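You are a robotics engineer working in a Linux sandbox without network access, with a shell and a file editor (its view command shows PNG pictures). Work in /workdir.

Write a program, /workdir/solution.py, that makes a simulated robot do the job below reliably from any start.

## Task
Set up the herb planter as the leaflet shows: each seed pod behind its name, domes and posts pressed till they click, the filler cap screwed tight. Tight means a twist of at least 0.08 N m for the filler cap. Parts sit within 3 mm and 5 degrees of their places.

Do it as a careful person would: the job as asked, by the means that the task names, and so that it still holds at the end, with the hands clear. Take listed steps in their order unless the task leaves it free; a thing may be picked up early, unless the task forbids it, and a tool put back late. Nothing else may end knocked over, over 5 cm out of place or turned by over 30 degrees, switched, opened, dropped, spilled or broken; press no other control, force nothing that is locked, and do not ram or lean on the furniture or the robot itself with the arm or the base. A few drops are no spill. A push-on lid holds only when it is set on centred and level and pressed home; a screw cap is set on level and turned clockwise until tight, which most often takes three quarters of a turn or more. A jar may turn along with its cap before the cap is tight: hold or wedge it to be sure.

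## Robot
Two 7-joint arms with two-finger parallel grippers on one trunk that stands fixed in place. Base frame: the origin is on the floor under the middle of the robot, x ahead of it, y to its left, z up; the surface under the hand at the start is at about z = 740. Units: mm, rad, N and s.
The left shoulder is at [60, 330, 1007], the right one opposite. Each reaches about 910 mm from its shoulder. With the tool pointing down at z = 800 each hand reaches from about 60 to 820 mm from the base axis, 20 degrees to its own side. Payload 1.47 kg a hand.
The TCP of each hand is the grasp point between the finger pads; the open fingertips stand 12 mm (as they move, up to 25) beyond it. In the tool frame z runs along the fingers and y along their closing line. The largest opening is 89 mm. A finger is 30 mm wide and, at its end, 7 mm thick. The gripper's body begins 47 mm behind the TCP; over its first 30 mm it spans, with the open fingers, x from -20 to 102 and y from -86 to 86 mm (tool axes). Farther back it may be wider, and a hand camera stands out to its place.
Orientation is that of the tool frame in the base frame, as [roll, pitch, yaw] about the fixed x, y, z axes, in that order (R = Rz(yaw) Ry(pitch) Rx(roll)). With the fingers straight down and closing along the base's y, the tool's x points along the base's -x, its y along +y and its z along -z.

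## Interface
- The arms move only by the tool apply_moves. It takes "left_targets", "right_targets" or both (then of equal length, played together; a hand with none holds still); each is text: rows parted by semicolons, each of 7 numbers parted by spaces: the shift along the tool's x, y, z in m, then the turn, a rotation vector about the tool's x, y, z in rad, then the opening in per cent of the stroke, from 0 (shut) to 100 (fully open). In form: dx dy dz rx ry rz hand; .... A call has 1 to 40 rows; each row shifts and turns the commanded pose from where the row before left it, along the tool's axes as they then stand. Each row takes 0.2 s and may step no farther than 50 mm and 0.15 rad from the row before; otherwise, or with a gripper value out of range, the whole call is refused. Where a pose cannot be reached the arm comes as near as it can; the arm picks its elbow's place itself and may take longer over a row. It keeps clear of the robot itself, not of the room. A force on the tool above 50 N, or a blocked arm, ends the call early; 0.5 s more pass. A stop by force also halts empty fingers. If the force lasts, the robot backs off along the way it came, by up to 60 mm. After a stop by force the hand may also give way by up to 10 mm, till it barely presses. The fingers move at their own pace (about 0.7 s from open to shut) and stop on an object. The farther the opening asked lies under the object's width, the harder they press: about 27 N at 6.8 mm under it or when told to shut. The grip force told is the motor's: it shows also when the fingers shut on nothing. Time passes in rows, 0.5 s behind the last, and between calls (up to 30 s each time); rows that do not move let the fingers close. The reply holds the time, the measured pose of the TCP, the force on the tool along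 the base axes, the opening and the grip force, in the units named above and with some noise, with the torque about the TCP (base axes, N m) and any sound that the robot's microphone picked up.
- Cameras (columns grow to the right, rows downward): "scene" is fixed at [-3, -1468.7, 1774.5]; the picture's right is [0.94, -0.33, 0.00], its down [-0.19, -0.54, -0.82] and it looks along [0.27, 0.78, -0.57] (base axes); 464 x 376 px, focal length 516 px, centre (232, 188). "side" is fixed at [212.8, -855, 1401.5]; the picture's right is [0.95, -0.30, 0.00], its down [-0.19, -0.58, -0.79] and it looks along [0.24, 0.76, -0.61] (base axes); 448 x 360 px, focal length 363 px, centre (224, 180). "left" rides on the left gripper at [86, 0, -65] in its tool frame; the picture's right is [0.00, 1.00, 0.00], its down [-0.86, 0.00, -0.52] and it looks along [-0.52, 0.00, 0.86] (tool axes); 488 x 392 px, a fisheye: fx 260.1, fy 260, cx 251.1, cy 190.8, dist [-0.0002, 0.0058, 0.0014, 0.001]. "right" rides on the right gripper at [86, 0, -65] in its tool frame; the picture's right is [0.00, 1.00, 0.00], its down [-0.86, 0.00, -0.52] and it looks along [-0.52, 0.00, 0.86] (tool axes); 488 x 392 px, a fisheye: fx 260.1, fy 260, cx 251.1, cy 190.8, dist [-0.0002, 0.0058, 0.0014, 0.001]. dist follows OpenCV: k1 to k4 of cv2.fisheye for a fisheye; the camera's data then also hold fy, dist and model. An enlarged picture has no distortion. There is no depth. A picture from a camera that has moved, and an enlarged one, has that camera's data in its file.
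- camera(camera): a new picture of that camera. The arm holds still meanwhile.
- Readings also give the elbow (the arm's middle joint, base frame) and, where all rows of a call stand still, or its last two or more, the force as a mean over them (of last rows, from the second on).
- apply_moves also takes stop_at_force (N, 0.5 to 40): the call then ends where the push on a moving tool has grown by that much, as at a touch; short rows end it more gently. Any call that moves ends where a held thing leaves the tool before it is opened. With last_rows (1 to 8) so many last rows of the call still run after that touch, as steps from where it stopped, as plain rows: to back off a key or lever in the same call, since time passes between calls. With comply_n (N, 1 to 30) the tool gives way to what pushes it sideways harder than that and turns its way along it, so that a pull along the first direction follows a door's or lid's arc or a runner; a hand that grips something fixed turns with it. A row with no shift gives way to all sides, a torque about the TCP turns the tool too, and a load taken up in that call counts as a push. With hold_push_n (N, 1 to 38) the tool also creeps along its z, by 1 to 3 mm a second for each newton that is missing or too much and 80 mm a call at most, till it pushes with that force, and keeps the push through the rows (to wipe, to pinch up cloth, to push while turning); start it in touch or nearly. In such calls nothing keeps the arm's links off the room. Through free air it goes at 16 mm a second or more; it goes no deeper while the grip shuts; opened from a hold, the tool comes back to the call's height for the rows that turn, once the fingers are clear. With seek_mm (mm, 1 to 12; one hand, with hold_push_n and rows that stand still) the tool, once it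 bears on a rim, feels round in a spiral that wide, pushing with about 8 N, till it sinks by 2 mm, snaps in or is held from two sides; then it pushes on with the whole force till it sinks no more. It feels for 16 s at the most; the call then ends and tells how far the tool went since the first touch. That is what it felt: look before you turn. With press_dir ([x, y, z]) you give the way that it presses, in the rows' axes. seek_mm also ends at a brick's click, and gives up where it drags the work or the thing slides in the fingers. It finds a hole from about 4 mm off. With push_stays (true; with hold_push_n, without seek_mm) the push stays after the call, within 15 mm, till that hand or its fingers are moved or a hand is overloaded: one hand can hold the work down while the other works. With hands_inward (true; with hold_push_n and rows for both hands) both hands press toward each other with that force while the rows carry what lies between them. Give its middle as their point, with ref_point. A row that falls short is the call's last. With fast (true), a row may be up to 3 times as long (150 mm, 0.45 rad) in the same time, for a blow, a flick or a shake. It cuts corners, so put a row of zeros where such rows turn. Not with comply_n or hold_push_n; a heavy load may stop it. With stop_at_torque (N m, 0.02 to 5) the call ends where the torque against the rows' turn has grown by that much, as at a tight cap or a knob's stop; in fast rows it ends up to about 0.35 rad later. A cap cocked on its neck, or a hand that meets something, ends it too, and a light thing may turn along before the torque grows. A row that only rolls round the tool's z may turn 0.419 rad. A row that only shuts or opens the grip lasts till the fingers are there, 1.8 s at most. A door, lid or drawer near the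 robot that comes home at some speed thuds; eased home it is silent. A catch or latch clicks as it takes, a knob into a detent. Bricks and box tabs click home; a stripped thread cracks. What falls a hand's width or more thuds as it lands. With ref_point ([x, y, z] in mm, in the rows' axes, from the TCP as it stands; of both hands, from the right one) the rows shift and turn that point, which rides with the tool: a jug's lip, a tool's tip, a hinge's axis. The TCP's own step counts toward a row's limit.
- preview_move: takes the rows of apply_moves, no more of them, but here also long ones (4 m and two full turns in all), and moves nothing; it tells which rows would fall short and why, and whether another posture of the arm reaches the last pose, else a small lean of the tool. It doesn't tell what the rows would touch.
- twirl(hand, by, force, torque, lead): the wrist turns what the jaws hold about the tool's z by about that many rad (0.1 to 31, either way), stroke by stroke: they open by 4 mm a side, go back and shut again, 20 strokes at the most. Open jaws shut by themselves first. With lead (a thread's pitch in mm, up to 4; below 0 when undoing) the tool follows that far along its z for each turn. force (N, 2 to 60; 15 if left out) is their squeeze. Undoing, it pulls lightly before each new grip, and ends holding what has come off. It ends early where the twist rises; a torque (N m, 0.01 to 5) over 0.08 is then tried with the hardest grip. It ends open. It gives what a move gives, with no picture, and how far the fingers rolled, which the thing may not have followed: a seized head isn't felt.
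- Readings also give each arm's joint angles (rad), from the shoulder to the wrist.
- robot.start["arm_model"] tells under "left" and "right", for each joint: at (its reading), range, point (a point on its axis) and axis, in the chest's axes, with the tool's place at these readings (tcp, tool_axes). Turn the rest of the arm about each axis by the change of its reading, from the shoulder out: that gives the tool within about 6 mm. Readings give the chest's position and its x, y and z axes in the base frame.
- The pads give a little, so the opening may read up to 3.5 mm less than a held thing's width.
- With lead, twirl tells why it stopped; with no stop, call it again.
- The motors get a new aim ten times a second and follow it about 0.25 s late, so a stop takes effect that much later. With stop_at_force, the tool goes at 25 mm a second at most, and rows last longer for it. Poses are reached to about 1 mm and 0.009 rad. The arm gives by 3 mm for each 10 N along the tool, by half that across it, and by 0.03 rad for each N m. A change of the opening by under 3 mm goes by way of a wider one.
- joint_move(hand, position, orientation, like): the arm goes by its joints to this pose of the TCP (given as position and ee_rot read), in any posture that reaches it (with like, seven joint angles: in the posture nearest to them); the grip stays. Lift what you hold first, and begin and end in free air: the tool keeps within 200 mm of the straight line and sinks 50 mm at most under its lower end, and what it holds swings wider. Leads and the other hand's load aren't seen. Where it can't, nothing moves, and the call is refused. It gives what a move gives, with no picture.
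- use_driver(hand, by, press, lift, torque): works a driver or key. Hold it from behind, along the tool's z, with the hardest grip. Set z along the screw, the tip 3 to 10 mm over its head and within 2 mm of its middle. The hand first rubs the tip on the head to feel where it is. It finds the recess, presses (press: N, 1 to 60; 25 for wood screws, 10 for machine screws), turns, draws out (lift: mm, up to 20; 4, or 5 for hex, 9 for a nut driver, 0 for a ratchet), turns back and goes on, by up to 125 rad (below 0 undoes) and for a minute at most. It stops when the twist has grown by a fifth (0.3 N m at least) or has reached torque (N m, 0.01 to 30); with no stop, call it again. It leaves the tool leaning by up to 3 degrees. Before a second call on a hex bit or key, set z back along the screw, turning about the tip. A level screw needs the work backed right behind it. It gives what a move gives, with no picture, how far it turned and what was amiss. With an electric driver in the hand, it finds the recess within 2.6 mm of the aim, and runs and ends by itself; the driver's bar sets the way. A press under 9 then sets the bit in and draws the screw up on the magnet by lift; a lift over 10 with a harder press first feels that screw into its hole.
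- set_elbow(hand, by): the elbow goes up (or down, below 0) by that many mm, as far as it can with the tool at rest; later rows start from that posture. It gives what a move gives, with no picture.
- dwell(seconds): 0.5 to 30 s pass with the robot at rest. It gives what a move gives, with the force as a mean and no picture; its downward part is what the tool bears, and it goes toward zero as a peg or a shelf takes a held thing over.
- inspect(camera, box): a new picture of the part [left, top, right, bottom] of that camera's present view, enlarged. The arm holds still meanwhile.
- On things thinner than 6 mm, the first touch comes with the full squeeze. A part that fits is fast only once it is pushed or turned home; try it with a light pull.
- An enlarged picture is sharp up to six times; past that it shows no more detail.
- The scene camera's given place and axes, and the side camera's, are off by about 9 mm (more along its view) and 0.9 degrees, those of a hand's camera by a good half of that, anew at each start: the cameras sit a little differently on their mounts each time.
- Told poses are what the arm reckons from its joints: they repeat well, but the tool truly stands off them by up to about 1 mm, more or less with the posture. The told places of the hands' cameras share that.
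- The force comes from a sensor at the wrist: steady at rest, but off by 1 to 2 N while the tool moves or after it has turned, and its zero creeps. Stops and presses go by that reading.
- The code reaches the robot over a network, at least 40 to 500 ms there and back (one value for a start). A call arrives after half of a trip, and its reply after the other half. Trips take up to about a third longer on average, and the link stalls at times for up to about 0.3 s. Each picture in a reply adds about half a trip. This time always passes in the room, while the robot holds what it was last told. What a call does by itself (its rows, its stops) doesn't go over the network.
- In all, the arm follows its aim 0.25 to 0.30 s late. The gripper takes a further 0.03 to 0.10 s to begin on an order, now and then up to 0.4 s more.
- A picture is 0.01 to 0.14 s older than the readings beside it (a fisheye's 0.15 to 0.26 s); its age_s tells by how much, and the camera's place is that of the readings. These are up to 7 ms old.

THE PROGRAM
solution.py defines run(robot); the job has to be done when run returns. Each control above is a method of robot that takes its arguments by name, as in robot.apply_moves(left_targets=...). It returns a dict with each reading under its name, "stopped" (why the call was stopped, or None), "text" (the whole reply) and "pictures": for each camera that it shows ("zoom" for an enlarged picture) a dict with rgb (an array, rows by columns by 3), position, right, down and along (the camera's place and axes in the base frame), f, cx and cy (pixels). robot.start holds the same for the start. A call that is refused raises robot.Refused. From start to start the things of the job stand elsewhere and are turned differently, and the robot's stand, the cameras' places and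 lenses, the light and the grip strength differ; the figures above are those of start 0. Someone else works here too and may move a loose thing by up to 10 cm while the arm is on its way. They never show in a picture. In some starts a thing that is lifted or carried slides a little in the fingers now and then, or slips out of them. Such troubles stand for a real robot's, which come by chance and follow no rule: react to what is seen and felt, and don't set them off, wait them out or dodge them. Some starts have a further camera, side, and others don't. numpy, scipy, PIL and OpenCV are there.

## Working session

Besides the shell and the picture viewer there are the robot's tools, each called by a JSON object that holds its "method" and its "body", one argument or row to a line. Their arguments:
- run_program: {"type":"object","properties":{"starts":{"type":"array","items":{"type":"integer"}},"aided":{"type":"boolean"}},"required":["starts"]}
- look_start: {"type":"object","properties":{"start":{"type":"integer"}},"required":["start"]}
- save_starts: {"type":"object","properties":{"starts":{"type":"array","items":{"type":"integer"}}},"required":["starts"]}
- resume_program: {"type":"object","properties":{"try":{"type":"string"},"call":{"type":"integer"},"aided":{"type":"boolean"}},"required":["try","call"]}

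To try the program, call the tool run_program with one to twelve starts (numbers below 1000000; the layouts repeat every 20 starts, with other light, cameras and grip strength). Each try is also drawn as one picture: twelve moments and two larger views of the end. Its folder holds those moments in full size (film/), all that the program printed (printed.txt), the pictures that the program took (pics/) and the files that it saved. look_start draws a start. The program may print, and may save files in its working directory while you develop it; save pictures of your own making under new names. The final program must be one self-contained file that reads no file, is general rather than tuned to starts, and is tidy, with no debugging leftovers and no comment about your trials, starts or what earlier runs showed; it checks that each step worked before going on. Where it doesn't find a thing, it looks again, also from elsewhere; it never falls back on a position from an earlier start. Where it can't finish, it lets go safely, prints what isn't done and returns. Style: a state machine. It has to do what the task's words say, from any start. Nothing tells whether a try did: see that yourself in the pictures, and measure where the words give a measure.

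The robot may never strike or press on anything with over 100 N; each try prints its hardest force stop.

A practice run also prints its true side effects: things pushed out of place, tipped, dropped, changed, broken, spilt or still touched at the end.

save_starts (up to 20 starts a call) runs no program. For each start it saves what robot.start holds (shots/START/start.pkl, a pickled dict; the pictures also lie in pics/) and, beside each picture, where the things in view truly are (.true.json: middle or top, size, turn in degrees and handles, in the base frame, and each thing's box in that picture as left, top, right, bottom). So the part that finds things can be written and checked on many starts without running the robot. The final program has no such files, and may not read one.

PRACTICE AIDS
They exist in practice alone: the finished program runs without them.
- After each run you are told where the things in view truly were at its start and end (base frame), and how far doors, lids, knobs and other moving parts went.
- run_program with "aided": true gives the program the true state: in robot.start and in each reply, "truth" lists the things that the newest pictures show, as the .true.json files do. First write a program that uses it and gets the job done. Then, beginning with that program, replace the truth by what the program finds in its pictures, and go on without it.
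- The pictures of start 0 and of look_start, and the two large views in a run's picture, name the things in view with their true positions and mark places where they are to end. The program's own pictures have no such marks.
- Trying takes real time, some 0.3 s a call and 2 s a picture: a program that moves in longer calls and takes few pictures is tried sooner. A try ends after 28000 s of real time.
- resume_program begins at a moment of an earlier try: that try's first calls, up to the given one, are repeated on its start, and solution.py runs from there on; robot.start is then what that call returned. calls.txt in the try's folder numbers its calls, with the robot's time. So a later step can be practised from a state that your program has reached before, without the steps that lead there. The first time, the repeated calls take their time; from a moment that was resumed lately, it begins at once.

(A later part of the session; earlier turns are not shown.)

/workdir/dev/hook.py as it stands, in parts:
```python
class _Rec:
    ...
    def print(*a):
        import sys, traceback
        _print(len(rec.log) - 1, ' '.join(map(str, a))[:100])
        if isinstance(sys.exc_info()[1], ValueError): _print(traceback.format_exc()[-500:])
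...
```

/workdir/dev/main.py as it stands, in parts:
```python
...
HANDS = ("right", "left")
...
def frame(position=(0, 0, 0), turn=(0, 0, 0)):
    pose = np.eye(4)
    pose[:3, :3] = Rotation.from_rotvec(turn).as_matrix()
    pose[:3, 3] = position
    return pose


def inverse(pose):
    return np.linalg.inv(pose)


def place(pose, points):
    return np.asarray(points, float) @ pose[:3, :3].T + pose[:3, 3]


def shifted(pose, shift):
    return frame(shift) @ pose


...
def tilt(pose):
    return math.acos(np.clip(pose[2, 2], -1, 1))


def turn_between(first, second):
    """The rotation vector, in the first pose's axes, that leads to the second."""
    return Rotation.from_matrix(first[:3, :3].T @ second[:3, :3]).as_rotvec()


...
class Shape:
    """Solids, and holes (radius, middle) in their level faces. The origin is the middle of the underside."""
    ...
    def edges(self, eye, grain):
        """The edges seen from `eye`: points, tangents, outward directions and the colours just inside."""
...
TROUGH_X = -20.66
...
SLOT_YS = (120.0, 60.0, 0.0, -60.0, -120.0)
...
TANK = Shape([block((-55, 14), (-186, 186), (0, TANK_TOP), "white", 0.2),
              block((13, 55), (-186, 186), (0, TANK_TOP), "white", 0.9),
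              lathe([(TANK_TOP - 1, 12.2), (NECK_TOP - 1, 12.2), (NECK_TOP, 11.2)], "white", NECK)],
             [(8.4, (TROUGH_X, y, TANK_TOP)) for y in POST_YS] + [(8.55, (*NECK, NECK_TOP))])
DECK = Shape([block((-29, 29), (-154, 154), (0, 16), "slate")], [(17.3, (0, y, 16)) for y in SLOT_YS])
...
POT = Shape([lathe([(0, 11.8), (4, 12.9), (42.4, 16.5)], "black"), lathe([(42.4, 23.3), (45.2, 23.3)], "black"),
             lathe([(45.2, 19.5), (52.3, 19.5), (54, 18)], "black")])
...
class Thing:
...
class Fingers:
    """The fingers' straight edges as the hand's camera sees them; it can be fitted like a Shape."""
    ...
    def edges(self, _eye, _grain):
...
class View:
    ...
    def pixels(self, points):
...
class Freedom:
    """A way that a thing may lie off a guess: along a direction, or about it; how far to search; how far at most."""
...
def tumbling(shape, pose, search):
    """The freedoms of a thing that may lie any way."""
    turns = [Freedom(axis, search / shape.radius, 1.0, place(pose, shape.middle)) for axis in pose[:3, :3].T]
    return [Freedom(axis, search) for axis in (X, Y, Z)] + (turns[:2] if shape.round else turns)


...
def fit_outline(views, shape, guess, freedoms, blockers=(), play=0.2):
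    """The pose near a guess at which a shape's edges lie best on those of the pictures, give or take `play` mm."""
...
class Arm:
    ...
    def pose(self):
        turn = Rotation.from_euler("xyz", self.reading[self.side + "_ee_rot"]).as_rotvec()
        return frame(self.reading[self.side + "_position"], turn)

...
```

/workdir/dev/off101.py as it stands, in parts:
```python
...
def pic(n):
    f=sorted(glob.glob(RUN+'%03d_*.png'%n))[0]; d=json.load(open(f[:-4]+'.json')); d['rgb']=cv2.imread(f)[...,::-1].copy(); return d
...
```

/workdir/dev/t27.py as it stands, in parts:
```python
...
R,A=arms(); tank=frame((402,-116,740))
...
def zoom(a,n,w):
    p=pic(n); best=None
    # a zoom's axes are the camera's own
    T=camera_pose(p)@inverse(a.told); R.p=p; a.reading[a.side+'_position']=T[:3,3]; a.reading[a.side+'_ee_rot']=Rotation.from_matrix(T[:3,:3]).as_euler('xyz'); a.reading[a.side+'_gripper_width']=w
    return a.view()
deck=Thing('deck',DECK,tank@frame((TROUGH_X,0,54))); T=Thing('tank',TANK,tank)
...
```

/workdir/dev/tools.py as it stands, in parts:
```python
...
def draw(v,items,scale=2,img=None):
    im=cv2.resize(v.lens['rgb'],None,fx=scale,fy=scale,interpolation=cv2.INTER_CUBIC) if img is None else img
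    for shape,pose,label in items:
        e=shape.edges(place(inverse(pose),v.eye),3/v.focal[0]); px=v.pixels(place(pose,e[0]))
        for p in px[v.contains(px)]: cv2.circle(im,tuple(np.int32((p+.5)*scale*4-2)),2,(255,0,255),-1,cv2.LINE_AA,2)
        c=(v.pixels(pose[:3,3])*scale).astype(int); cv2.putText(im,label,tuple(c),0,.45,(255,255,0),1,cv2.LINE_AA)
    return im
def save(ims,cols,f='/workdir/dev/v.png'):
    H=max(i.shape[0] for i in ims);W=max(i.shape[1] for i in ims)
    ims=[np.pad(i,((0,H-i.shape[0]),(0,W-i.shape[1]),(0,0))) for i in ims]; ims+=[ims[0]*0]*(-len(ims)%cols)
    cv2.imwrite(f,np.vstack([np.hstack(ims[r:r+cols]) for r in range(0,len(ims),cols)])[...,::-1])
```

View /workdir/dev/v.png

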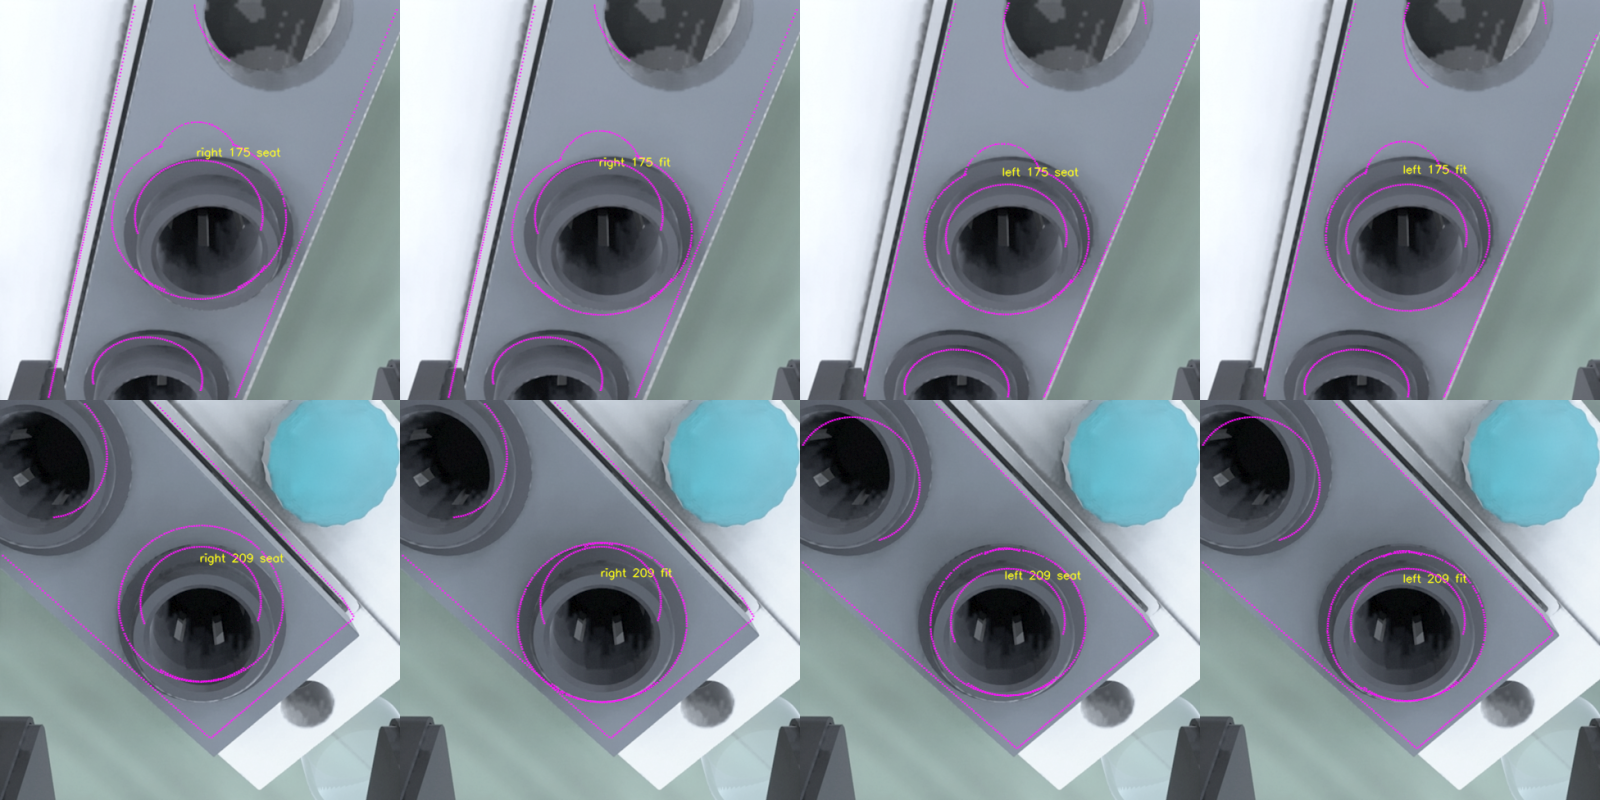

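```bash
cd /workdir/dev; head -12 t27.py | grep -v '^$' > t28.py; sed -n 13,14p t27.py >> t28.py; python - <<'E'
s=open('/workdir/dev/t27.py').read(); s=s[:s.index('ims=[]')]
s+='''
for h in HANDS: a=A[h]; print(h,(inverse(a.told)@a.mount)[:3,3],1000*turn_between(a.told,a.mount))
ims=[]
for n,h in [(6,'right'),(9,'right'),(11,'right'),(14,'right'),(88,'right'),(90,'right'),(215,'right'),(217,'right'),(255,'right'),(257,'right'),(226,'left'),(228,'left'),(209,'right'),(236,'right'),(238,'right'),(240,'right'),(242,'right'),(245,'right'),(276,'right'),(280,'right'),(298,'right')]:
    v=zoom(A[h],n,88.8); s=''
    for t in (T,deck) if n>200 else (T,):
        f=fit_outline([v],t.shape,t.pose,[Freedom(X,8),Freedom(Y,8),Freedom(Z,10)],[o for o in (T,deck) if o is not t and n>200]); s+=' %s q %.2f n %d %s'%(t.name,f.quality,f.count,(f.pose[:3,3]-t.pose[:3,3]).round(1))
    print(n,h,v.tool[:3,3].round(),s)
    if n in(6,9,11,14):
        im=draw(v,[(TANK,tank,'')],scale=2); p=Fingers(88.8).edges(0,0)[0]
        for x in v.pixels(place(v.tool,p)): cv2.circle(im,tuple(np.int32((x+.5)*8-2)),3,(255,0,0),-1,cv2.LINE_AA,2)
        ims.append(cv2.resize(im,None,fx=.75,fy=.75,interpolation=cv2.INTER_AREA))
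save(ims[:2],2)
'''
open('/workdir/dev/t28.py','w').write(s)
E
OMP_NUM_THREADS=1 python t28.py
```

```text
right [6, 9, 11, 14] [ 400.29 -115.53  740.14] 0.9107142857142857
left [23, 26, 29, 31] [ 402.28 -115.12  740.75] 0.8370535714285714
right [-3.43  2.03 -0.39] [-0.93 -3.79 -5.66]
left [ -7.    -3.23 -10.93] [-1.22  2.55  0.08]
6 right [ 307. -136.  999.]  tank q 0.92 n 233 [-2.  -0.1 -1.4]
9 right [ 399. -169. 1021.]  tank q 0.99 n 239 [-2.  -0.7 -0.7]
11 right [ 400. -168. 1021.]  tank q 0.95 n 243 [-1.9 -0.3 -0.5]
14 right [ 402. -210. 1018.]  tank q 0.97 n 248 [-1.9 -0.4 -0.1]
88 right [ 324. -184. 1053.]  tank q 0.89 n 244 [-1.7  0.1 -0.5]
90 right [ 492. -201. 1054.]  tank q 0.92 n 204 [-2.4 -0.6 -1. ]
215 right [ 321. -186. 1053.]  tank q 0.89 n 243 [-1.8  0.2 -0.9] deck q 0.58 n 242 [ 4.1  0.4 -7.5]
217 right [ 489. -203. 1053.]  tank q 0.90 n 156 [-2.7 -0.9 -1.7] deck q 0.53 n 170 [ -1.9 -10.2   3.5]
255 right [ 319. -184. 1053.]  tank q 0.91 n 243 [-2.1 -0.  -0.9] deck q 0.40 n 238 [ 3.   1.5 -6.1]
257 right [ 493. -197. 1052.]  tank q 0.90 n 176 [-2.7 -0.9 -1.5] deck q 0.49 n 246 [ 2.1 -6.8  5.7]
226 left [ 313.  -42. 1044.]  tank q 0.86 n 228 [ 0.5  0.8 -0.6] deck q 0.51 n 242 [  7.5   2.5 -10.3]
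228 left [ 488.  -42. 1044.]  tank q 0.98 n 126 [ 0.1 -0.1  1.2] deck q 0.58 n 177 [0.3 3.1 2.5]
209 right [ 377. -241.  910.]  tank q 0.40 n 191 [-2.  -0.2 -1.3] deck q 0.62 n 240 [-3.3 -5.1  0.9]
236 right [ 324. -196.  946.]  tank q 0.67 n 237 [-0.  -2.  -3.3] deck q 0.50 n 263 [-5.5 -1.   8.6]
238 right [ 417. -178.  948.]  tank q 0.62 n 167 [-1.5 -0.5 -0.8] deck q 0.45 n 218 [-2.  -5.   3.6]
240 right [ 442. -269.  948.]  tank q 0.79 n 163 [-3.1 -0.3 -2.9] deck q 0.36 n 174 [-2.2 -8.9  2.2]
242 right [ 360. -304.  948.]  tank q 0.73 n 257 [-0.7  1.9 -3.7] deck q 0.68 n 242 [-2.1  4.6  8.3]
245 right [ 380. -238.  904.]  tank q 0.50 n 143 [-1.5 -0.3 -1.4] deck q 0.50 n 223 [-1.9 -4.3  3.1]
276 right [ 311. -223.  947.]  tank q 0.70 n 245 [ 0.5 -1.4 -3.6] deck q 0.56 n 173 [-2.7 -0.6 -0.3]
280 right [ 451. -242.  948.]  tank q 0.61 n 130 [-3.3 -0.8 -2.4] deck q 0.48 n 171 [ 1.  -0.5  1.7]
298 right [381.   5. 918.]  tank q 0.94 n 81 [-1.2 -0.2 -0.6] deck q 0.62 n 197 [-0.3 -9.   1.8]
```

View /workdir/dev/v.png

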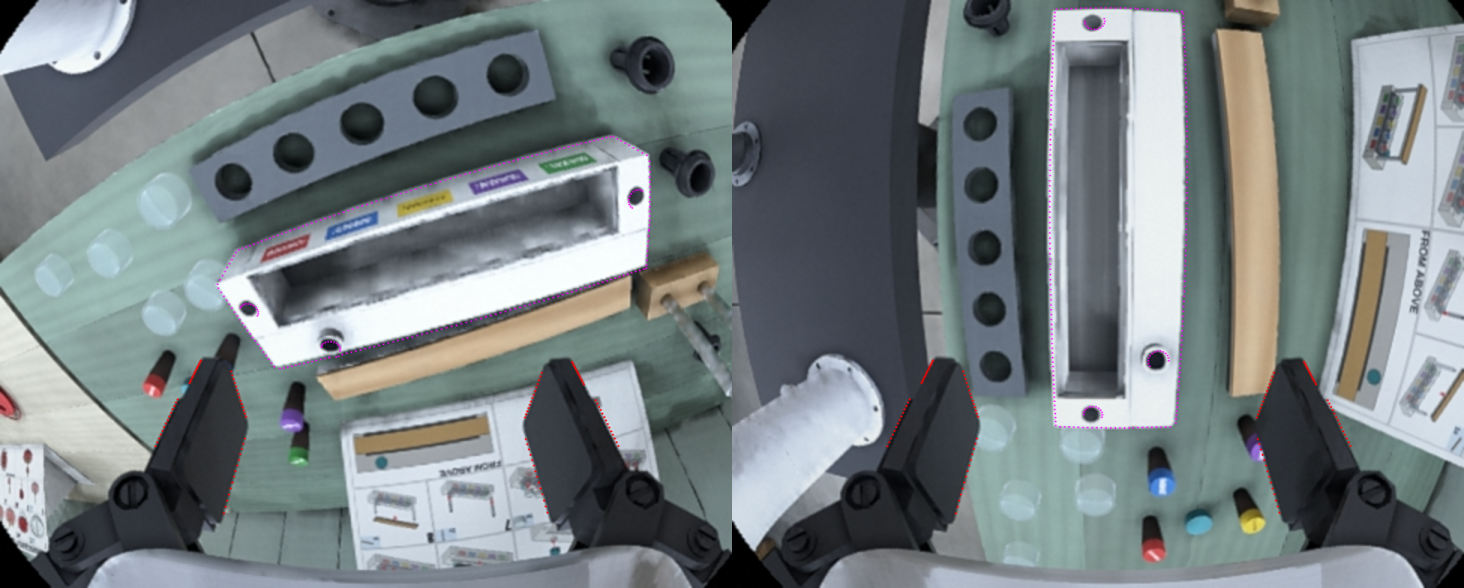

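```bash
cd /workdir/dev; python - <<'E'
s=open('/workdir/dev/t27.py').read(); s=s[:s.index('ims=[]')]
s+='''
ims=[]
T.pose=shifted(tank,(-2,-.4,-.6)); deck.pose=T.pose@frame((TROUGH_X,0,54))
for ns in ((236,238,240,242),(276,278,280,282)):
    V=[zoom(A['right'],n,88.8) for n in ns]
    tf=fit_outline(V,TANK,T.pose,[Freedom(X,4),Freedom(Y,4),Freedom(Z,4)],[deck]); print('tank',tf.quality,tf.pose[:3,3]-T.pose[:3,3])
    for y in (-120,-60):
        seat=tf.pose@frame((TROUGH_X,y,27.6)); f=fit_outline(V,POT,seat,tumbling(POT,seat,9),[T,deck]); f=fit_outline(V,POT,f.pose,tumbling(POT,f.pose,2),[T,deck])
        print('pot',y,'q %.2f'%f.quality,place(f.pose,(0,0,44))-place(seat,(0,0,44)),'tilt %.3f'%tilt(f.pose))
    d=tf.pose@frame((TROUGH_X,0,54)); pots=[Thing('p',POT,tf.pose@frame((TROUGH_X,y,27.6))) for y in SLOT_YS]
    sh=Shape(DECK.pieces); f=fit_outline(V,sh,d,[Freedom(X,6),Freedom(Y,6),Freedom(Z,9),Freedom(Y,.15,1,d[:3,3])],[T,*pots])
    print('deck q %.2f'%f.quality,place(f.pose,[(-29,-154,16),(29,-154,16)])-place(d,[(-29,-154,16),(29,-154,16)]))
    for v in V[:3:2]: ims.append(np.uint8(255*(draw(v,[(sh,d,'')],scale=1)/255.)**.7))
for n in (121,125,110,111): ims.append(cv2.resize(pic(n)['rgb'],ims[0].shape[1::-1]))
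save(ims,4)
'''
open('/workdir/dev/t28.py','w').write(s)
E
OMP_NUM_THREADS=1 python t28.py
```

```text
right [6, 9, 11, 14] [ 400.29 -115.53  740.14] 0.9107142857142857
left [23, 26, 29, 31] [ 402.28 -115.12  740.75] 0.8370535714285714
tank 0.5361999124340734 [ 0.29  0.1  -0.95]
pot -120 q 0.93 [-0.51 -3.4   6.23] tilt 0.015
pot -60 q 0.91 [ 0.48 -2.68  4.92] tilt 0.011
deck q 0.65 [[ 0.31 -3.57  6.32]
 [ 0.3  -3.57  5.62]]
tank 0.6297670451518127 [ 0.27  0.1  -0.86]
pot -120 q 0.91 [-0.42 -1.43  0.87] tilt 0.028
pot -60 q 0.84 [0.54 0.48 0.63] tilt 0.018
deck q 0.99 [[ 0.44 -0.64  0.89]
 [ 0.43 -0.64 -0.19]]
```

View /workdir/dev/v.png

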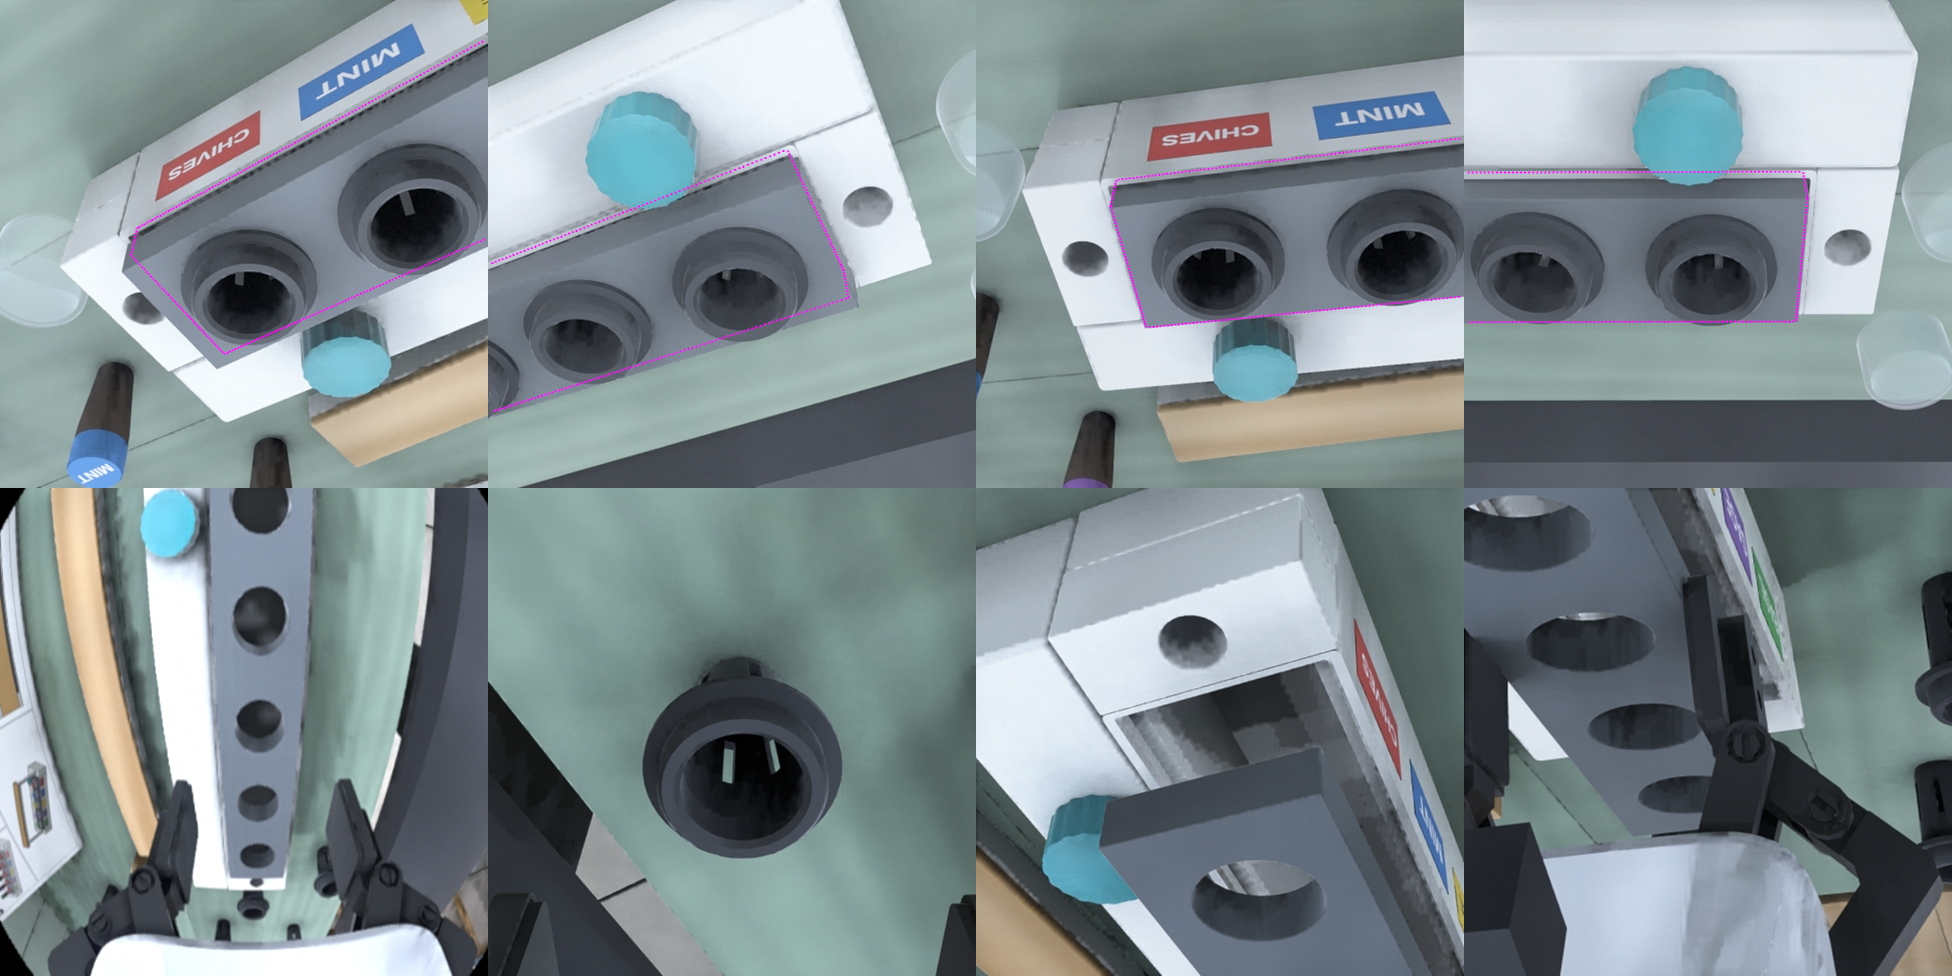

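```bash
cd /workdir/dev; wc -l src/*.py; cat src/f_job.py
```

```text
   322 src/a_shapes.py
   437 src/b_vision.py
   302 src/c_arm.py
   199 src/d_scene.py
   288 src/e_plan.py
   481 src/f_job.py
  2029 total


# ---------------------------------------------------------------- the state machine

CAP_TORQUE, CAP_LEAD = 0.13, 2.5
NUDGES = [(0, 0), (0, 0), (0, 1.5), (0, -1.5), (1.2, 0), (-1.2, 0)]
PATIENCE = 10       # setbacks that one part may have


class Planter:
    """Each state is a method that returns the next one, or raises Trouble."""

    def __init__(self, robot):
        self.arms = [Arm(robot, side) for side in HANDS]
        self.random = np.random.default_rng(0)
        self.scene = self.planner = self.plan = None
        self.jobs, self.views, self.set_down = [], [], []
        self.turn = 0.0
        self.nudges = self.setbacks = 0

    def run(self):
        state = self.calibrate
        while state:
            try:
                state = state()
            except (Trouble, ValueError) as trouble:
                print(f"{state.__name__}{f' ({self.plan.job.name})' if self.plan else ''}: {trouble}")
                self.setbacks += 1
                state = self.recover if self.setbacks <= PATIENCE else self.give_up

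    # ---- moving and looking

    def other(self, arm):
        return next(other for other in self.arms if other is not arm)

    def obstacles(self, arm):
        other = self.other(arm)
        return surface_points((self.scene.things() if self.scene else []) + (other.things() if other.load else []))

    def go(self, arm, goal, exactly=True):
        """Sends a hand to a pose. The other one gets out of its way, unless it holds a part."""
        other = self.other(arm)
        if not other.load:
            other.park(self.obstacles(other))
        if arm.twisted and not arm.load:
            arm.park(self.obstacles(arm))
        if not arm.travel(goal, self.obstacles(arm)) and exactly:
            raise Trouble("the arm did not get there")

    def raised(self, arm, goal):
        """The pose, lifted as far as it must be for the hand to be well clear."""
        points = self.obstacles(arm)
        while arm.clearance(arm.within_reach(goal), STROKE, points, arm.load) < 25 and goal[2, 3] < 1180:
            goal = shifted(goal, Z * 15)
        return goal

    def look(self, arm, point, yaw, elevation, distance, detail=None):
        """A picture toward a point, or an enlarged one of a detail; from a different side after each setback."""
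        yaw += 0.25 * math.sin(2.4 * self.setbacks)
        arm.opening = STROKE
        goal = arm.aimed(np.asarray(point, float), arm.sign * yaw, math.radians(elevation), distance)
        self.go(arm, self.raised(arm, goal), exactly=False)
        return arm.view(detail)

    def look_aside(self, arm, tank):
        """Pictures of the table on a hand's side of the tank."""
        return [self.look(arm, (x, tank[1, 3] + arm.sign * 330, 770), yaw, 85, 380) for x, yaw in ((640, 3.14), (420, 1.57))]

    def look_round(self, spot, shape):
        """Enlarged pictures of a spot from all sides."""
        arm = max(self.arms, key=lambda arm: arm.sign * spot[1])
        detail = spot + (1.4 * shape.radius + 12) * BALL
        return [self.look(arm, spot, yaw, 52, 220 + shape.radius, detail) for yaw in (0.4, 1.9, 3.4, 4.8)]

    def look_on(self):
        """Pictures that the free hand takes of the tank while the other holds a part."""
        arm = self.other(self.plan.arm)
        point = place(self.scene.tank.pose, (TROUGH_X, arm.sign * 120, 0.5 * self.plan.job.kind.seat + 40))
        return [self.look(arm, point, yaw, 48, 330) for yaw in (4.4, 5.4)]

    def look_at_ends(self):
        """Enlarged pictures that the free hand takes of both ends of the long part that the other holds over its seat."""
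        arm, kind, views = self.other(self.plan.arm), self.plan.job.kind, []
        reach = self.plan.part.shape.high[1] - 10
        near, far = place(self.planner.seat(self.plan.job), [(0, side * arm.sign * reach, kind.entry + 8) for side in (1, -1)])
        for yaw, elevation in ((4.9, 40), (5.7, 35)):
            views.append(self.look(arm, near + 0.15 * (far - near), yaw, elevation, 300, near + 50 * BALL))
            views.append(arm.view(far + 50 * BALL))
        return views

    def hand_for_seat(self, height):
        """The hand's pose that holds the part at a height above its seat."""
        seat = self.planner.seat(self.plan.job, self.turn)
        return seat @ frame((*NUDGES[self.nudges], height)) @ inverse(self.plan.arm.load.pose)

    def height(self):
        """How far the held part is above its seat."""
        return self.plan.arm.pose[2, 3] - self.hand_for_seat(0)[2, 3]

    def due(self):
        """The jobs of the present step, which may be done in any order."""
        return [job for job in self.jobs if job.kind is self.jobs[0].kind]

    def tick_off(self, job, part):
        job.part = part
        self.scene.seated.append(part)
        self.jobs.remove(job)
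        self.plan, self.setbacks, self.set_down = None, 0, []

    # ---- states: taking stock

    def calibrate(self):
        """Finds the tank, and from several sides of it how each hand's camera is mounted."""
        first = self.arms[self.setbacks % 2]
        view = self.look(first, (520, first.sign * 60, 770), 0.3, 63, 430)
        fits = [fit_outline([view], TANK, guess, resting(TANK, guess, 14, 10.0))
                for guess in itertools.islice(candidates([view], TANK, first.table, ()), 3)]
        fits = [fit for fit in fits if fit.quality > 0.3 and fit.count > 50]
        if not fits:
            raise Trouble("the tank is not in view")
        tank, self.views = max(fits, key=lambda fit: fit.quality).pose, []
        for arm in (first, self.other(first)):
            views = [self.look(arm, place(tank, (0, arm.sign * 60, 50)), yaw, elevation, 330)
                     for yaw, elevation in ((0.35, 55), (1.57, 80), (3.14, 80), (4.71, 70))]
            mount, seen, quality = calibrate(views, arm.mount, tank)
            if quality < 0.65 or arm is not first and np.abs(place(seen - tank, TANK.points)).max() > 5:
                raise Trouble("the pictures of the tank do not agree")
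            arm.mount, arm.table, tank = mount, seen[2, 3], seen
            self.views += views + self.look_aside(arm, tank)
        scene = Scene(tank, self.views)
        self.jobs = list_jobs(scene.read_tags(self.views))
        self.scene, self.planner = scene, Planner(scene, self.arms)
        for name, shape, count in scene.missing():
            scene.search(self.views, name, shape, count)
        return self.hunt

    def scan(self):
        """Takes new pictures of the whole table with both hands, and drops from the list what has gone."""
        scene, self.views, self.plan = self.scene, [], None
        for arm in sorted(self.arms, key=lambda arm: abs(arm.pose[1, 3])):
            self.views += [self.look(arm, place(scene.tank.pose, (x, arm.sign * 80, 30)), yaw, 80, 380)
                           for x, yaw in ((-80, 1.2), (80, 3.14))] + self.look_aside(arm, scene.tank.pose)
        scene.locate_tank(self.views)
        scene.review(self.views)
        for name, shape, count in scene.missing():
            if shape in (LEAFLET, STAND, POST):
                scene.search(self.views, name, shape, count)
            elif shape in (DECK, BAR):
                scene.search(self.views, name, shape, count, least=0.5)
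        return self.hunt

    def hunt(self):
        """Looks closely for missing parts: where one was set down, in seats that seem filled, and where its colour shows."""
        scene = self.scene
        for name, shape, count in scene.missing():
            if shape in (LEAFLET, STAND):
                continue
            seats = {job: Thing(name, shape, self.planner.seat(job)) for job in self.due()}
            placed = [part for part in self.set_down if part.name == name]
            filled = [seat for job, seat in seats.items()
                      if job.name == name and job.part or scene.evidence(self.views, seat, 0) > 0.3]
            sightings = itertools.islice(scene.sightings(self.views, shape), count + 3)
            for spot in itertools.chain((part.middle for part in placed + filled), sightings):
                guesses = [part.pose for part in (*placed, *seats.values()) if np.hypot(*(part.middle - spot)[:2]) < 30]
                if thing := scene.identify(self.look_round(spot, shape), name, shape, spot, guesses):
                    scene.loose.append(thing)
                    count -= 1
                    if not count:
                        break
        for job in self.due():
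            for part in scene.named(job.name):
                if job in self.jobs and job.fastened == job.kind.fastens and self.planner.is_seated(job, part):
                    scene.loose.remove(part)
                    self.tick_off(job, Thing(part.name, part.shape, self.planner.level(job, part)))
        return self.choose

    def choose(self):
        """Picks the part, the hand and the grip that suit best. A part that lies on the planter goes first."""
        if not self.jobs:
            return self.finish
        jobs = {job.name: job for job in reversed(self.due())}
        parts = [(job, part) for job in jobs.values() for part in self.scene.named(job.name)]
        lost = [name for name, _, _ in self.scene.missing() if name in jobs]
        if not parts or lost and 0 < self.setbacks < 3:
            raise Trouble("not found: " + ", ".join(lost))
        plans = [plan for job, part in parts for plan in self.planner.takings(self.planner.under(self.due(), part) or job, part)]
        if max((plan.merit for plan in plans), default=-np.inf) < -90 + 15 * self.setbacks:
            plans += [plan for _, part in parts for plan in self.planner.clearings(self.jobs, part)]
        if not plans:
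            raise Trouble("no hand can take: " + ", ".join(jobs))
        self.plan = max(plans, key=lambda plan: plan.merit + self.setbacks * self.random.normal()
                        + 60 * (plan.part.corners[:, 2].min() > self.scene.table + 15))
        return self.find

    # ---- states: one part

    def find(self):
        """Hovers over the part and measures where it is."""
        plan, goal = self.plan, self.plan.part.pose @ self.plan.grip
        spare, _ = elbow_room(plan.arm, goal, plan.width, surface_points(self.scene.things(plan.part)))
        plan.arm.opening = plan.width + spare
        self.go(plan.arm, withdrawn(goal, HOVER))
        guide = self.scene.holder(plan.part) or plan.part
        fit = self.scene.fit([plan.arm.view(guide.middle + (guide.shape.radius + 6) * BALL)], guide,
                             resting(guide.shape, guide.pose, 6, 0.3))
        if fit.quality < 0.45:
            raise Trouble("it is not where it was")
        self.scene.move(guide, fit.pose)
        return self.pick if plan.drag is None else self.drag

    def pick(self):
        """Lowers the fingers round the part, shuts them and lifts it."""
        plan, arm, part = self.plan, self.plan.arm, self.plan.part
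        goal = part.pose @ plan.grip
        above = withdrawn(goal, np.clip(part.corners[:, 2].max() - lowest_tip(goal, plan.width) + 4, 12, 55))
        arm.ease(above, 8)
        arm.settle(above)
        arm.ease(goal)
        self.close_on(arm, part, plan.width)
        self.scene.loose.remove(part)
        self.nudges = 0
        if plan.job.kind.fastens and not plan.aside and self.planner.under([plan.job], part):
            self.turn = heading(part.pose) - heading(self.scene.tank.pose)
            return self.press if plan.job.kind.clicks else self.screw
        if stopped := arm.slide(shifted(arm.aim, Z * HOVER), 17):
            raise Trouble(stopped)
        return self.carry

    @staticmethod
    def close_on(arm, part, width):
        arm.grip(0)
        if not arm.holds(width):
            raise Trouble(f"the fingers shut to {arm.width:.0f} mm")
        arm.load = Thing(part.name, part.shape, inverse(arm.pose) @ part.pose)
        arm.load.pose[1, 3] -= arm.load.middle[1]

    def carry(self):
        """Takes the part to just over its seat, unless it must change hands or places first."""
        plan, arm = self.plan, self.plan.arm
        if plan.aside or plan.next_grip is not None:
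            return self.set_aside if plan.aside else self.offer
        turns, merits = self.planner.seatings(plan.job, plan.part, arm, inverse(arm.load.pose))
        if merits.max() == -np.inf:
            return self.set_aside
        swings = [arm.swing(arm.pose, self.planner.seat(plan.job, turn) @ inverse(arm.load.pose)) for turn in turns]
        self.turn, self.nudges = turns[np.argmax(merits - 0.7 * np.abs(swings))], 0
        self.go(arm, self.hand_for_seat(plan.job.kind.entry + 28))
        return self.align if plan.part.shape.round else self.watch

    def align(self):
        """Measures a small part, and what takes it, with the camera of the hand that holds it."""
        arm, job = self.plan.arm, self.plan.job
        arm.measure_load()
        mouth = place(self.planner.seat(job), Z * job.kind.entry)
        self.scene.follow([arm.view(mouth + 45 * BALL)], self.planner.base(job), [arm.held])
        return self.approach

    def watch(self):
        """A long part hides the tank from the hand that holds it, so the other hand measures both."""
        arm = self.plan.arm
        arm.measure_load()
        views, tank = self.look_at_ends(), self.scene.tank
        body, part = arm.things()
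        guide = Thing("guide", SEATED_POSTS if part.shape is BAR else TANK, tank.pose)
        seen = []
        for thing, other in ((guide, part), (part, guide)):
            across, along, up = thing.pose[:3, :3].T
            freedoms = [Freedom(across, 4, 3.0), Freedom(along, 7, 6.0), Freedom(up, 4, 3.0),
                        Freedom(up, 0.015, 0.01, thing.middle), Freedom(across, 0.04 * (thing is part), 0.02, thing.middle)]
            seen.append(fit_outline(views, thing.shape, thing.pose, freedoms, (body, other), play=0.45))
        if min(fit.quality for fit in seen) < 0.45:
            raise Trouble("the other hand cannot make it out")
        arm.load.pose = inverse(arm.pose) @ tank.pose @ inverse(seen[0].pose) @ seen[1].pose
        return self.approach

    def approach(self):
        kind = self.plan.job.kind
        self.plan.arm.settle(self.hand_for_seat(kind.entry + 3), 10)
        return {CAP_KIND: self.set_on, POST_KIND: self.enter, DOME_KIND: self.press}.get(kind, self.lower)

    def lower(self):
        arm = self.plan.arm
        drop = drop_height(self.plan.job.kind, inverse(arm.load.pose))
        stopped = arm.slide(self.hand_for_seat(drop or -2.5), 3, rest=1, stop_at_force=5)
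        if not arm.holds(self.plan.width):
            raise Trouble(stopped)
        return self.nudge if self.height() > drop + 3 else self.release

    def enter(self):
        """Feels a post into its socket; pressed on the rim, it would slide up between the fingers."""
        self.plan.arm.slide(self.hand_for_seat(POST_KIND.entry - 9), 1.0, rest=1, stop_at_force=8)
        return self.nudge if self.height() > POST_KIND.entry - 5 else self.press

    def press(self):
        """Presses till the click, and the deeper the farther the part has slid."""
        arm, depth = self.plan.arm, 10
        arm.heard = ""
        for force in (25, 38, 38):
            stopped = arm.slide(self.hand_for_seat(-depth), 1.5, rest=1, stop_at_force=force)
            if "snap" in arm.heard or "click" in arm.heard:
                self.plan.job.fastened = True
                return self.release
            if not arm.holds(self.plan.width):
                raise Trouble(stopped)
            if self.height() > 4:
                return self.nudge
            if arm.push > 30:
                break
            depth = 14 - min(self.height(), 0)
        raise Trouble("it did not click")

    def set_on(self):
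        """Sets the cap on the neck and grips it anew, squarely and with no load on the wrist."""
        arm, kind = self.plan.arm, self.plan.job.kind
        stopped = arm.slide(self.hand_for_seat(-2), 1.5, rest=1, stop_at_force=4)
        if not arm.holds(kind.width):
            raise Trouble(stopped)
        if self.height() > 7.5:
            return self.nudge
        cap, square, arm.load = arm.held, grip_pose(kind, hand_yaw(inverse(arm.load.pose)), 0), None
        arm.grip(kind.width + 10)
        arm.ease(cap.pose @ square, 2)
        self.close_on(arm, cap, kind.width)
        return self.screw

    def screw(self):
        """Turns the cap till it is tight. One that stops before it is down is undone."""
        arm = self.plan.arm
        for _ in range(3):
            if stopped := arm.call("twirl", hand=arm.side, by=20, force=15, torque=CAP_TORQUE, lead=CAP_LEAD):
                break
        arm.track()
        if stopped and "torque asked" in stopped and self.height() < 3:
            self.plan.job.fastened = True
            return self.release
        arm.call("twirl", hand=arm.side, by=-16, force=25, lead=-CAP_LEAD)
        raise Trouble("it does not get tight")

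    def nudge(self):
        """A part that has caught on a rim is measured anew, then tried a little to one side after the other."""
        arm = self.plan.arm
        if self.nudges + 1 == len(NUDGES):
            raise Trouble("it catches on the way down")
        self.nudges += 1
        arm.slide(shifted(arm.aim, Z * (self.plan.job.kind.entry + 28 - self.height())), 8, rest=2)
        return self.align if self.plan.part.shape.round else self.watch

    def release(self):
        arm, job = self.plan.arm, self.plan.job
        arm.grip(self.plan.width + 10)
        rise = HOVER - min(self.height(), 0)
        job.part, arm.load = Thing(job.name, arm.load.shape, self.planner.seat(job)), None
        arm.slide(shifted(arm.aim, Z * rise), 17, rest=2)
        return self.check

    def check(self):
        """Looks whether the part sits in its place."""
        job, part = self.plan.job, self.plan.job.part
        freedoms = [Freedom(X, 2, 1.0), Freedom(Y, 2, 1.0), Freedom(Z, 8, 5.0)]
        if not part.shape.round:
            freedoms += [Freedom(Z, 0, 0.01, part.middle), Freedom(part.pose[:3, 0], 0.04, 0.03, part.middle)]
        fit = self.scene.fit([self.plan.arm.view(part.middle + (part.shape.radius + 5) * BALL)], part, freedoms)
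        seen = Thing(part.name, part.shape, fit.pose)
        if fit.quality < 0.4 or not self.planner.is_seated(job, seen):
            raise Trouble("it is not seen to sit in its place")
        if part.shape is DECK:
            part.pose = self.planner.level(job, seen)
        self.tick_off(job, part)
        return self.choose

    # ---- states: a part that does not stand upright, or is out of the right hand's reach

    def offer(self):
        """Holds the part out to the other hand."""
        arm = self.plan.arm
        self.go(arm, self.raised(arm, self.planner.offered(arm, self.plan.grip) @ self.plan.grip))
        arm.measure_load()
        return self.take_over

    def take_over(self):
        """The other hand takes the part by its top."""
        plan, giver, taker = self.plan, self.plan.arm, self.other(self.plan.arm)
        width, (body, part) = plan.job.kind.width, giver.things()
        taker.opening = width + SPARE
        self.go(taker, part.pose @ shifted(plan.next_grip, Z * HOVER))
        view = taker.view(part.middle + (part.shape.radius + 5) * BALL)
        fit = fit_outline([view], part.shape, part.pose, [Freedom(axis, 3, 1.5) for axis in (X, Y, Z)], [body])
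        if fit.quality < 0.35:
            raise Trouble("the other hand cannot make it out")
        part.pose = fit.pose
        taker.settle(part.pose @ shifted(plan.next_grip, Z * 50))
        taker.ease(part.pose @ plan.next_grip)
        self.close_on(taker, part, width)
        giver.load, part.pose = None, np.eye(4)
        self.plan = Plan(0.0, plan.job, taker, part, plan.next_grip, width)
        giver.grip(plan.width + 10)
        giver.slide(giver.aim @ frame(-Z * HOVER), 17)
        return self.carry

    def put_down(self):
        arm = self.plan.arm
        goal = self.planner.free_pose(self.plan, self.views) @ inverse(arm.load.pose)
        self.go(arm, shifted(goal, Z * HOVER))
        arm.slide(shifted(goal, -Z), 4, rest=1, stop_at_force=4)
        arm.grip(self.plan.width + 10)
        self.set_down, arm.load = [arm.held], None
        arm.slide(withdrawn(arm.aim, HOVER), 17)

    def set_aside(self):
        """Puts the part on a free spot, to be taken anew."""
        self.put_down()
        return self.start_over()

    def drag(self):
        """Presses the shut fingers lightly on the part and draws it into the open."""
        plan, arm = self.plan, self.plan.arm
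        goal = plan.part.pose @ plan.grip
        arm.grip(0)
        arm.settle(shifted(goal, Z * 8), 10)
        arm.slide(shifted(goal, -Z * 4), 1.5, rest=1, stop_at_force=3)
        pressed = shifted(arm.aim, -Z * 2.5)
        arm.follow([pressed, *arm.line(pressed, shifted(pressed, plan.drag), 4), shifted(pressed, plan.drag + Z * 6)],
                   stop_at_force=22)
        arm.slide(shifted(arm.aim, Z * HOVER), 17)
        self.scene.loose.remove(plan.part)
        return self.start_over()

    def start_over(self):
        self.setbacks += 1
        return self.scan if self.setbacks <= PATIENCE else self.give_up

    # ---- states: setbacks and the end

    def back_off(self):
        """Takes the hands a little way back from the work; a hand that holds nothing opens first."""
        for arm in self.arms:
            arm.call("dwell", seconds=1.0)
            arm.track()
            if arm.load and not arm.holds(self.plan.width):
                arm.load = None
        for arm in sorted(self.arms, key=lambda arm: bool(arm.load)) if self.plan else ():
            if arm.load:
                arm.slide(arm.within_reach(shifted(arm.aim, Z * 45)), 10, stop_at_force=15)
            elif not arm.parked:
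                arm.grip(max(arm.width + 8, self.plan.width + 10))
                arm.slide(arm.within_reach(arm.aim @ frame(-Z * HOVER)), 10, stop_at_force=15)

    def recover(self):
        """Goes on with the part that is still held, or else from a new look at the table."""
        self.back_off()
        if not (self.plan and self.plan.arm.load):
            if self.plan and self.plan.part in self.scene.loose:
                self.scene.loose.remove(self.plan.part)
            self.plan = None
            return self.scan if self.scene else self.calibrate
        if self.setbacks % 4 == 0:
            self.plan.aside = True
        elif self.plan.next_grip is None and not self.plan.aside:
            self.scene.locate_tank(self.look_on(), self.plan.arm.things())
        return self.carry

    def give_up(self):
        """Lets go of what is held, takes the hands away and tells what is left to do."""
        for step in (self.back_off, lambda: self.plan and self.plan.arm.load and self.put_down(), self.park):
            with suppress(Trouble, ValueError):
                step()
        print("Not done:", ", ".join(job.name for job in self.jobs) or "everything")
        return None

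    def park(self):
        for arm in sorted(self.arms, key=lambda arm: bool(arm.load)):
            arm.park(self.obstacles(arm))

    def finish(self):
        self.park()
        print("The planter is set up.")
        return None


def run(robot):
    Planter(robot).run()
```

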